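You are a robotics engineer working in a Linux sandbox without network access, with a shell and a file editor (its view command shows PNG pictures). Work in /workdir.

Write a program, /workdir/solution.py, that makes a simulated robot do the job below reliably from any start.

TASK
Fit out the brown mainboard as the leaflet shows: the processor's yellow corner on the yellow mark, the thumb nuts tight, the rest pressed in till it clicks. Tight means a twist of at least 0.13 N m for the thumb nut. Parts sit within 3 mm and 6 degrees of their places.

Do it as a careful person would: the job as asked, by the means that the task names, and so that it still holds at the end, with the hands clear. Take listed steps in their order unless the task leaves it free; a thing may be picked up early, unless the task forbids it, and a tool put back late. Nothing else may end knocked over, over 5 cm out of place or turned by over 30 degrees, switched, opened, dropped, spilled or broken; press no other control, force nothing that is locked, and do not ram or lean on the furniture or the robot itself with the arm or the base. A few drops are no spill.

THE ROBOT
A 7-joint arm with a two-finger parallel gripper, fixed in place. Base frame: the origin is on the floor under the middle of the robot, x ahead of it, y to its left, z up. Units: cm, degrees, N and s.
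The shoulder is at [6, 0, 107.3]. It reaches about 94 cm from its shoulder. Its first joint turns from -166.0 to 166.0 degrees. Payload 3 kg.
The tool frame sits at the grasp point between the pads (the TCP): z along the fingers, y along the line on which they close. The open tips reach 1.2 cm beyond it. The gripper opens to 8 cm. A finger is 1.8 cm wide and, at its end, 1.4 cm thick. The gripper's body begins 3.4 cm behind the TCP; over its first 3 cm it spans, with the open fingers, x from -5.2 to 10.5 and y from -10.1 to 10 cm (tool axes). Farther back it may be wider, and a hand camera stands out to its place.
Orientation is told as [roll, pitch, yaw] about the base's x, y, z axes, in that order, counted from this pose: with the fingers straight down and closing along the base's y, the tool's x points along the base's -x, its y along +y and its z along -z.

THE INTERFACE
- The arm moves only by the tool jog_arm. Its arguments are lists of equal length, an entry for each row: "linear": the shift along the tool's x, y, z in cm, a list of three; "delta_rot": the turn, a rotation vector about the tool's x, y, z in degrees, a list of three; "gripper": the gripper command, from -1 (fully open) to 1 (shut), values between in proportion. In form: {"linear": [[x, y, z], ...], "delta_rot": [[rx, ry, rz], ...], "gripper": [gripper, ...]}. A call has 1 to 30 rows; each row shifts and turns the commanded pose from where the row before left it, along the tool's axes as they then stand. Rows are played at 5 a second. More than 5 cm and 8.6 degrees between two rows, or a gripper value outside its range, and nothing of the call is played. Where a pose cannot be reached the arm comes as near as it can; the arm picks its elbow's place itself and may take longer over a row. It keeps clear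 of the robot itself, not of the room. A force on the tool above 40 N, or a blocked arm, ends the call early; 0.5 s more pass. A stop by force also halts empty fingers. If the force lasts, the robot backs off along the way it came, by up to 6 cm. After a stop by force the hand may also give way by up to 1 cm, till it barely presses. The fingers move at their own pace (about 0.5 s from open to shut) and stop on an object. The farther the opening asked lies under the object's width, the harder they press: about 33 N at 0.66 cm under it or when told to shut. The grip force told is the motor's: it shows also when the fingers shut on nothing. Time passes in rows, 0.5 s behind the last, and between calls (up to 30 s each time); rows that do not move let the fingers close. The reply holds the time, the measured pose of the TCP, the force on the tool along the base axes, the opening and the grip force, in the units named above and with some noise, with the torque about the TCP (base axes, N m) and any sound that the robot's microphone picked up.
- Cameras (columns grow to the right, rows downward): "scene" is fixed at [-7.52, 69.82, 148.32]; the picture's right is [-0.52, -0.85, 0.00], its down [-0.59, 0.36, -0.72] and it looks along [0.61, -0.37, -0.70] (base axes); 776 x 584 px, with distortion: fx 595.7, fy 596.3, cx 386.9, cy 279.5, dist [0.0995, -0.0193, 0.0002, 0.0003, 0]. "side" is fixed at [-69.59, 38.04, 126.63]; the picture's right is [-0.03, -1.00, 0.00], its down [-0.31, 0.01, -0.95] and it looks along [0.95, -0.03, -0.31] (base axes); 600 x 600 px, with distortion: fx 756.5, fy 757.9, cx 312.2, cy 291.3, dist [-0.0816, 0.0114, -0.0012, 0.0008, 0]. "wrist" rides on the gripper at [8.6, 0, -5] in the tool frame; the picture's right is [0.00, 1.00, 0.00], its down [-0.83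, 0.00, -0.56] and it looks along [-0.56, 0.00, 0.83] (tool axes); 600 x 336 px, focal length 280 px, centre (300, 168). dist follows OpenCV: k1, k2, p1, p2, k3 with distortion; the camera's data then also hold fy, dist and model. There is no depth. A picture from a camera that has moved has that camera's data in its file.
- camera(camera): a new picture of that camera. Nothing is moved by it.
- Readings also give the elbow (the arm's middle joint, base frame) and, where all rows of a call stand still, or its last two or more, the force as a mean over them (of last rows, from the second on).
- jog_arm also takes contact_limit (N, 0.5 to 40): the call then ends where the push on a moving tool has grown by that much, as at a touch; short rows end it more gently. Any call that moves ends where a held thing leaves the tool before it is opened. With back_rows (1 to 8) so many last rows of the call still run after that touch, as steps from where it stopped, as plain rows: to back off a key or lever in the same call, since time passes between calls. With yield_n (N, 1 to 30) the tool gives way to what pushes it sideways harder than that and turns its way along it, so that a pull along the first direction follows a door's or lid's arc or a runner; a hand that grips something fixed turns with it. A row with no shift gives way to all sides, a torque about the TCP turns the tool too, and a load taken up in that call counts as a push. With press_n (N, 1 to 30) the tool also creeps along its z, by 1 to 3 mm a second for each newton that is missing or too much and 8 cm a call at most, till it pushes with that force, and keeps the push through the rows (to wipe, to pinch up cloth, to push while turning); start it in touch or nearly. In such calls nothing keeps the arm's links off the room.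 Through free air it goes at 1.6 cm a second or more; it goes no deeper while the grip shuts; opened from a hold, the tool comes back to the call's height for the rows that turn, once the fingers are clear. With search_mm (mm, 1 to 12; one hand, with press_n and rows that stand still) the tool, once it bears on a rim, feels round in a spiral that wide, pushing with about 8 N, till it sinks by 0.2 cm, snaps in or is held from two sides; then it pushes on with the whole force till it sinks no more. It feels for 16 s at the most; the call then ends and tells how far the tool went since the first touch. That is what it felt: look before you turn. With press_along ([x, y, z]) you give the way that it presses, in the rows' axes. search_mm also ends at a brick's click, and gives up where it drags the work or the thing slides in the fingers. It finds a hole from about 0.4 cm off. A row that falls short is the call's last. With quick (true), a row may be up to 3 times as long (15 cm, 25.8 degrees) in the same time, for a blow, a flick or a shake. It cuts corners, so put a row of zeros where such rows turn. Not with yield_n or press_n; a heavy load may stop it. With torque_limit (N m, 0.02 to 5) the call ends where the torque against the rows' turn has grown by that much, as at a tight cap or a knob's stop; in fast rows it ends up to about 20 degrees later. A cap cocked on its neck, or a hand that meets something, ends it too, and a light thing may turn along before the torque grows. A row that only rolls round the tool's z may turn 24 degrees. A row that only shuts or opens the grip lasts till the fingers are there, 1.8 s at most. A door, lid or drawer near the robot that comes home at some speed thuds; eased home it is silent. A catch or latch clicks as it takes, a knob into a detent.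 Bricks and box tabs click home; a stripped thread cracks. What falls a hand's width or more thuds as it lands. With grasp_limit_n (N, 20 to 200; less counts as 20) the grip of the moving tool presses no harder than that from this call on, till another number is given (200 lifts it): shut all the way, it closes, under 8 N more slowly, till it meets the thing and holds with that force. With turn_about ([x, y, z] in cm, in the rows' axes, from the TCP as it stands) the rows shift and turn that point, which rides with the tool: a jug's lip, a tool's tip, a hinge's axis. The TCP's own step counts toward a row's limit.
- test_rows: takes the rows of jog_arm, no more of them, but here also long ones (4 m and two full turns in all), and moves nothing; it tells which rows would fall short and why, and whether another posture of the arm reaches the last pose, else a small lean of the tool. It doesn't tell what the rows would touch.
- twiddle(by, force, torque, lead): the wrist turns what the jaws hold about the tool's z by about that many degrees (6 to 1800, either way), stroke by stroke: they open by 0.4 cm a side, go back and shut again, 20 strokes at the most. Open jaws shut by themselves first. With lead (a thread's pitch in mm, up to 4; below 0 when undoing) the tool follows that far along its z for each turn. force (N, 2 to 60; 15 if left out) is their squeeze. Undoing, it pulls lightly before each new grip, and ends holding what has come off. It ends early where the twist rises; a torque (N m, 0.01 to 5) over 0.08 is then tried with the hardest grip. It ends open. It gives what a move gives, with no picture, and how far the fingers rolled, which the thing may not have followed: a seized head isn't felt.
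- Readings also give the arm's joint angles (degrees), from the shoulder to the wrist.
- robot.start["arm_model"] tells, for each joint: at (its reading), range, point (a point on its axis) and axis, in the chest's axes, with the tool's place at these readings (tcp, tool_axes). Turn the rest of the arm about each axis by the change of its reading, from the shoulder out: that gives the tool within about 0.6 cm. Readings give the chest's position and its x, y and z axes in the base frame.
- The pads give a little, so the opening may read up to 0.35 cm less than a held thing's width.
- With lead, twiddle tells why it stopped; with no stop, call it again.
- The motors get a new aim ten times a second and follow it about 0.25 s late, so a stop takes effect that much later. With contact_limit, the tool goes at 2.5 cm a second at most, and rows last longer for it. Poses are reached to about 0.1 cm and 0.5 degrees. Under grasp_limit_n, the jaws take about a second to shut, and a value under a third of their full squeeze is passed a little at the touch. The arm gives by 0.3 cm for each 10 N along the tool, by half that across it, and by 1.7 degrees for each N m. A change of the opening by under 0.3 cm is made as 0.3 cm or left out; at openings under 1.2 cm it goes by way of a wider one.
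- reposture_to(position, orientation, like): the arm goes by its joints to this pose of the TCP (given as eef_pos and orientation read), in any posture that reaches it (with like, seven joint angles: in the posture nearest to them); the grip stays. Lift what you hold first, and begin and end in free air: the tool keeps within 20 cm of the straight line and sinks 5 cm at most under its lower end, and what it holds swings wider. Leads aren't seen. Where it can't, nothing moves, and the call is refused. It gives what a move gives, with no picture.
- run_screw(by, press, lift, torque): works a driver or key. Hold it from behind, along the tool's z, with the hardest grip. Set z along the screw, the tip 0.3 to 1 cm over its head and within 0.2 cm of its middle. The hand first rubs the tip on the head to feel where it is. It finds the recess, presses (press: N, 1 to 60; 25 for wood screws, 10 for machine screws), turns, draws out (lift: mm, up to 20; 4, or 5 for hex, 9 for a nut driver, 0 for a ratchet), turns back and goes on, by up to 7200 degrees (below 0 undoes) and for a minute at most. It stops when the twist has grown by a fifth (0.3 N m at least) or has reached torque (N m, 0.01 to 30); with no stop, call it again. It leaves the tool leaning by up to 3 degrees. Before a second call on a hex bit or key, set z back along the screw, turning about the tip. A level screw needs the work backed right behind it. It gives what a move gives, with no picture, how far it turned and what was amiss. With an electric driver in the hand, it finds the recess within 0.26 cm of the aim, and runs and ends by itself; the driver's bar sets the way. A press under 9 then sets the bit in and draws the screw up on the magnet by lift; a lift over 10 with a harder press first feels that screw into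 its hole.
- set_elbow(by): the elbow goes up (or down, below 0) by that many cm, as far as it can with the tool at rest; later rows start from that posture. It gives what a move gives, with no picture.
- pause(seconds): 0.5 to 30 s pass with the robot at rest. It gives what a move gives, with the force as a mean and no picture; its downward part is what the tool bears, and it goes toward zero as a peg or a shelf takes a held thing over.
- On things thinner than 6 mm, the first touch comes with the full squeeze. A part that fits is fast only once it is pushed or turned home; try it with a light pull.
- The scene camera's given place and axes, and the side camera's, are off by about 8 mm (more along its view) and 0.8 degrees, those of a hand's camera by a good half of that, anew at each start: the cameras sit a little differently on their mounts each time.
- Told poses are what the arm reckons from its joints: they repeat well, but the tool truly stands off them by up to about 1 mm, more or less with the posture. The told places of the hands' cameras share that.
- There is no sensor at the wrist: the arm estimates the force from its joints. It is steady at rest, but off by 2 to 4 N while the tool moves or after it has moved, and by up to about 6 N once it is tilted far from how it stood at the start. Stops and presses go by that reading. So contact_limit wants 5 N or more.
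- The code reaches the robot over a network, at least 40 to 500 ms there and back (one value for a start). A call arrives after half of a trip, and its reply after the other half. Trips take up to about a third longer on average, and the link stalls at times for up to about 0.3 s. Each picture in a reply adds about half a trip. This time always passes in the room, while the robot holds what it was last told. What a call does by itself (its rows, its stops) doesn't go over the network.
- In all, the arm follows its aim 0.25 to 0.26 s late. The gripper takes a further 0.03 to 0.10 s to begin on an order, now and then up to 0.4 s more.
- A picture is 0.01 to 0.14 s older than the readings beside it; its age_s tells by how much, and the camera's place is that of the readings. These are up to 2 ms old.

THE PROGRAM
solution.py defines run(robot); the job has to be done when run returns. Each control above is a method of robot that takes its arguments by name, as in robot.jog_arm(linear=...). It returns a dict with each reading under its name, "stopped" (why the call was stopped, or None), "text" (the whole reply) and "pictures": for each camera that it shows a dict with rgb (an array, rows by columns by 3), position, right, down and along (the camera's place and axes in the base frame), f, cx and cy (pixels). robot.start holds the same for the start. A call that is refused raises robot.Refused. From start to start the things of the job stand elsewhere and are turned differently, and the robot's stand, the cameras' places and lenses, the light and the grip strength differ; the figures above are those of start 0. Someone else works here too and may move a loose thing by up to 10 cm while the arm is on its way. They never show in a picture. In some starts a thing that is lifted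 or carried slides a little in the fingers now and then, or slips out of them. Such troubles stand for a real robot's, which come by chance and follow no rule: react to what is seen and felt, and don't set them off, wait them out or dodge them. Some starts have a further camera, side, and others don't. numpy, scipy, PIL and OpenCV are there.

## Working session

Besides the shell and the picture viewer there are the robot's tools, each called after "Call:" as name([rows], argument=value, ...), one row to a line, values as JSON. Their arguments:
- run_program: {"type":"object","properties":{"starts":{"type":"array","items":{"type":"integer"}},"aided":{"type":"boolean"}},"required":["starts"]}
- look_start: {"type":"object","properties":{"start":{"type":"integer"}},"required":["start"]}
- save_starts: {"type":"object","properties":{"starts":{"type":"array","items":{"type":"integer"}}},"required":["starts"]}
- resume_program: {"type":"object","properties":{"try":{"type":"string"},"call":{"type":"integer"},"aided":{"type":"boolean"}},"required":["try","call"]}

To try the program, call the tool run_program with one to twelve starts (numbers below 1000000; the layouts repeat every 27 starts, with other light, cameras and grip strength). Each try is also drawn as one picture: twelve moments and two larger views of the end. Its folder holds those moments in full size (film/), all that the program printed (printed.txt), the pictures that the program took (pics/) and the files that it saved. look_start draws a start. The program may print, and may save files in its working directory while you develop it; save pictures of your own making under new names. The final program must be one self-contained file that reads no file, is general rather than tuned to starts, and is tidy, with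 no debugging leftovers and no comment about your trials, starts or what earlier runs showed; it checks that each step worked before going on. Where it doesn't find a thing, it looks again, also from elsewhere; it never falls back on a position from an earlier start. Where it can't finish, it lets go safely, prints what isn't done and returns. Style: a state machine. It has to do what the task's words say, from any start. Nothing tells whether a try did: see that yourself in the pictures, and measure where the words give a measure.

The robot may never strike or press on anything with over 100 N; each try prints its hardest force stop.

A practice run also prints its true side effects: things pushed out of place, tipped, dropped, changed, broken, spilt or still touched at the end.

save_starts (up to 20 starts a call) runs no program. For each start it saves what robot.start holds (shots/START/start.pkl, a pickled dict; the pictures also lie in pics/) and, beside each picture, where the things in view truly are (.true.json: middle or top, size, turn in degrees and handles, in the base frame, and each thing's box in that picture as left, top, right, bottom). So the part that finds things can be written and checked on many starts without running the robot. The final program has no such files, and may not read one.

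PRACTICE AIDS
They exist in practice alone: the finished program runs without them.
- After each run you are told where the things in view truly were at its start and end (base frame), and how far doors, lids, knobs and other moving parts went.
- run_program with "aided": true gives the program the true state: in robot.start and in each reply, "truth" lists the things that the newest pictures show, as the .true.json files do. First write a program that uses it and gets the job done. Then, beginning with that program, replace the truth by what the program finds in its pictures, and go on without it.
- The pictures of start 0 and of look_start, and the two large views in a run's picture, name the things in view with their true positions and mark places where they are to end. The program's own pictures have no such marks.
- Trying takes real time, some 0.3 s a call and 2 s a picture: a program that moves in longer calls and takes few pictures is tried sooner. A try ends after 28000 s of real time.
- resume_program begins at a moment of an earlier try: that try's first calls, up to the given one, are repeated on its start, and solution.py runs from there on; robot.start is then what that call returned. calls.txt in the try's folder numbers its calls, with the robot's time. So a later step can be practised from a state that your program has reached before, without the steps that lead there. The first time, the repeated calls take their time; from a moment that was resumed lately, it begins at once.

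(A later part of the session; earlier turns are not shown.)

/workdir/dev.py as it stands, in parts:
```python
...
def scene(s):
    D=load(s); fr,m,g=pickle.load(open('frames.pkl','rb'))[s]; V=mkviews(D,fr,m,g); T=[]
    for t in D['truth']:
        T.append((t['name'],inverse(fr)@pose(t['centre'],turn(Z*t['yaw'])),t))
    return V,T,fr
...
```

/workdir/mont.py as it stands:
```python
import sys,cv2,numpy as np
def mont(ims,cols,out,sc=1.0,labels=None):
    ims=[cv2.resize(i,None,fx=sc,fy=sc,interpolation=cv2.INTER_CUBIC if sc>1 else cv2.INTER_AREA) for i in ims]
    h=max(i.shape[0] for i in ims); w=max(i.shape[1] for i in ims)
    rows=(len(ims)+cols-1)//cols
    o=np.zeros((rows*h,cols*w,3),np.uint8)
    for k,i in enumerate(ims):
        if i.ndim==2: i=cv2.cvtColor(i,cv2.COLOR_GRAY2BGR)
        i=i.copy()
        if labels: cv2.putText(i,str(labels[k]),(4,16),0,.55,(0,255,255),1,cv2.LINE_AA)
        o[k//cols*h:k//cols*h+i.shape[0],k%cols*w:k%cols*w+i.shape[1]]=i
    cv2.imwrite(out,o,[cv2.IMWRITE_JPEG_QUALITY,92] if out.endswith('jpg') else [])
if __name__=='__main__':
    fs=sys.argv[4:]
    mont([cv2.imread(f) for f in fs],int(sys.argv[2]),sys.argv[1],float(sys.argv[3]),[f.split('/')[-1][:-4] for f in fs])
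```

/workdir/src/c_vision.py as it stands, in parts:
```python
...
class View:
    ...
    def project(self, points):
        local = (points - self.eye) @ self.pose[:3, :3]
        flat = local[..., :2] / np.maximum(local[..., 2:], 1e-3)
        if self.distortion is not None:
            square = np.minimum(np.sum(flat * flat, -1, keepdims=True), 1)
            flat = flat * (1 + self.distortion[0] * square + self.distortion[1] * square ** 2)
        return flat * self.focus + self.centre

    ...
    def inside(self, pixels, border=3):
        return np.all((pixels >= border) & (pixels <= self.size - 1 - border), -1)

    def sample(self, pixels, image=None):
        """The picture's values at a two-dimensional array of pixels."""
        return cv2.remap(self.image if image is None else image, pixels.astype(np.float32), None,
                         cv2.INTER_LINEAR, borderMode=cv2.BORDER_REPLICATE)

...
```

View /workdir/view/a.jpg

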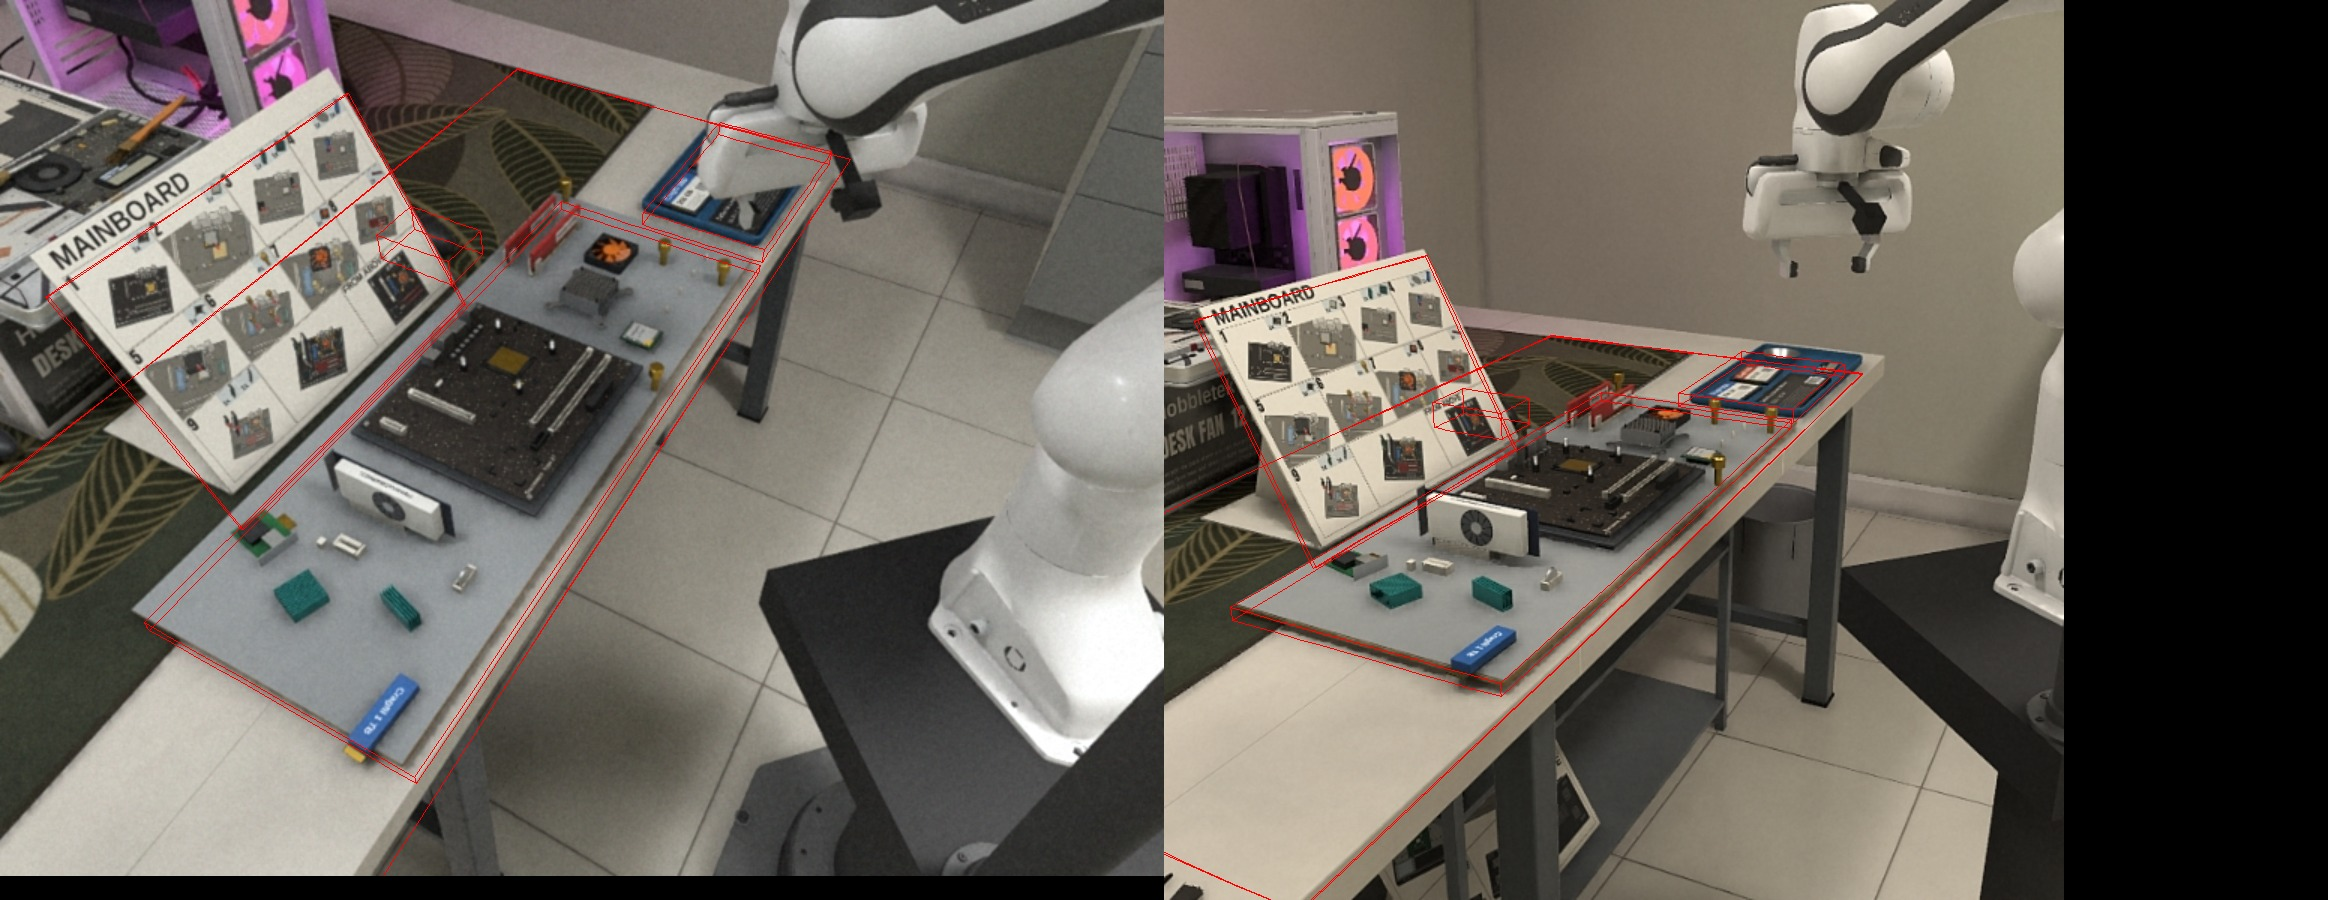

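```bash
cd /workdir && cat > t7.py <<'E'
from dev import *
for s in (22,3,5):
    V,T,fr=scene(s); best=[]
    u,w=np.meshgrid(np.arange(-25,14,.15),np.arange(1,22,.15))
    for v0 in np.arange(17,20.1,.25):
        for a in np.arange(20,36,1.):
            P=np.dstack([u,v0+w*np.sin(np.radians(a)),-3+w*np.cos(np.radians(a))]); st=[]
            for v in V[:30]:
                uv=v.project(P[::4,::4])
                if v.inside(uv).mean()<.1: continue
                uv=v.project(P); o=np.log(v.sample(uv).mean(2)+8); o[~v.inside(uv)|((uv[...,1]>258)&(np.abs(np.abs(uv[...,0]-300)-165)<80))]=np.nan; st.append(o)
            st=np.array(st); n=np.isfinite(st).sum(0)
            import warnings; warnings.simplefilter('ignore')
            best.append((np.nanstd(st,0)[n>1].mean(),v0,a))
    print(s,sorted(best)[:3])
E
OMP_NUM_THREADS=1 timeout 500 python t7.py
```

```text
22 [(np.float32(0.11185688), np.float64(18.25), np.float64(27.0)), (np.float32(0.11305102), np.float64(18.25), np.float64(26.0)), (np.float32(0.11550097), np.float64(18.25), np.float64(25.0))]
3 [(np.float32(0.11824242), np.float64(18.25), np.float64(27.0)), (np.float32(0.118815005), np.float64(18.25), np.float64(26.0)), (np.float32(0.12122059), np.float64(18.0), np.float64(29.0))]
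5 [(np.float32(0.14541154), np.float64(18.5), np.float64(30.0)), (np.float32(0.14547421), np.float64(18.75), np.float64(29.0)), (np.float32(0.14713576), np.float64(19.0), np.float64(28.0))]
```

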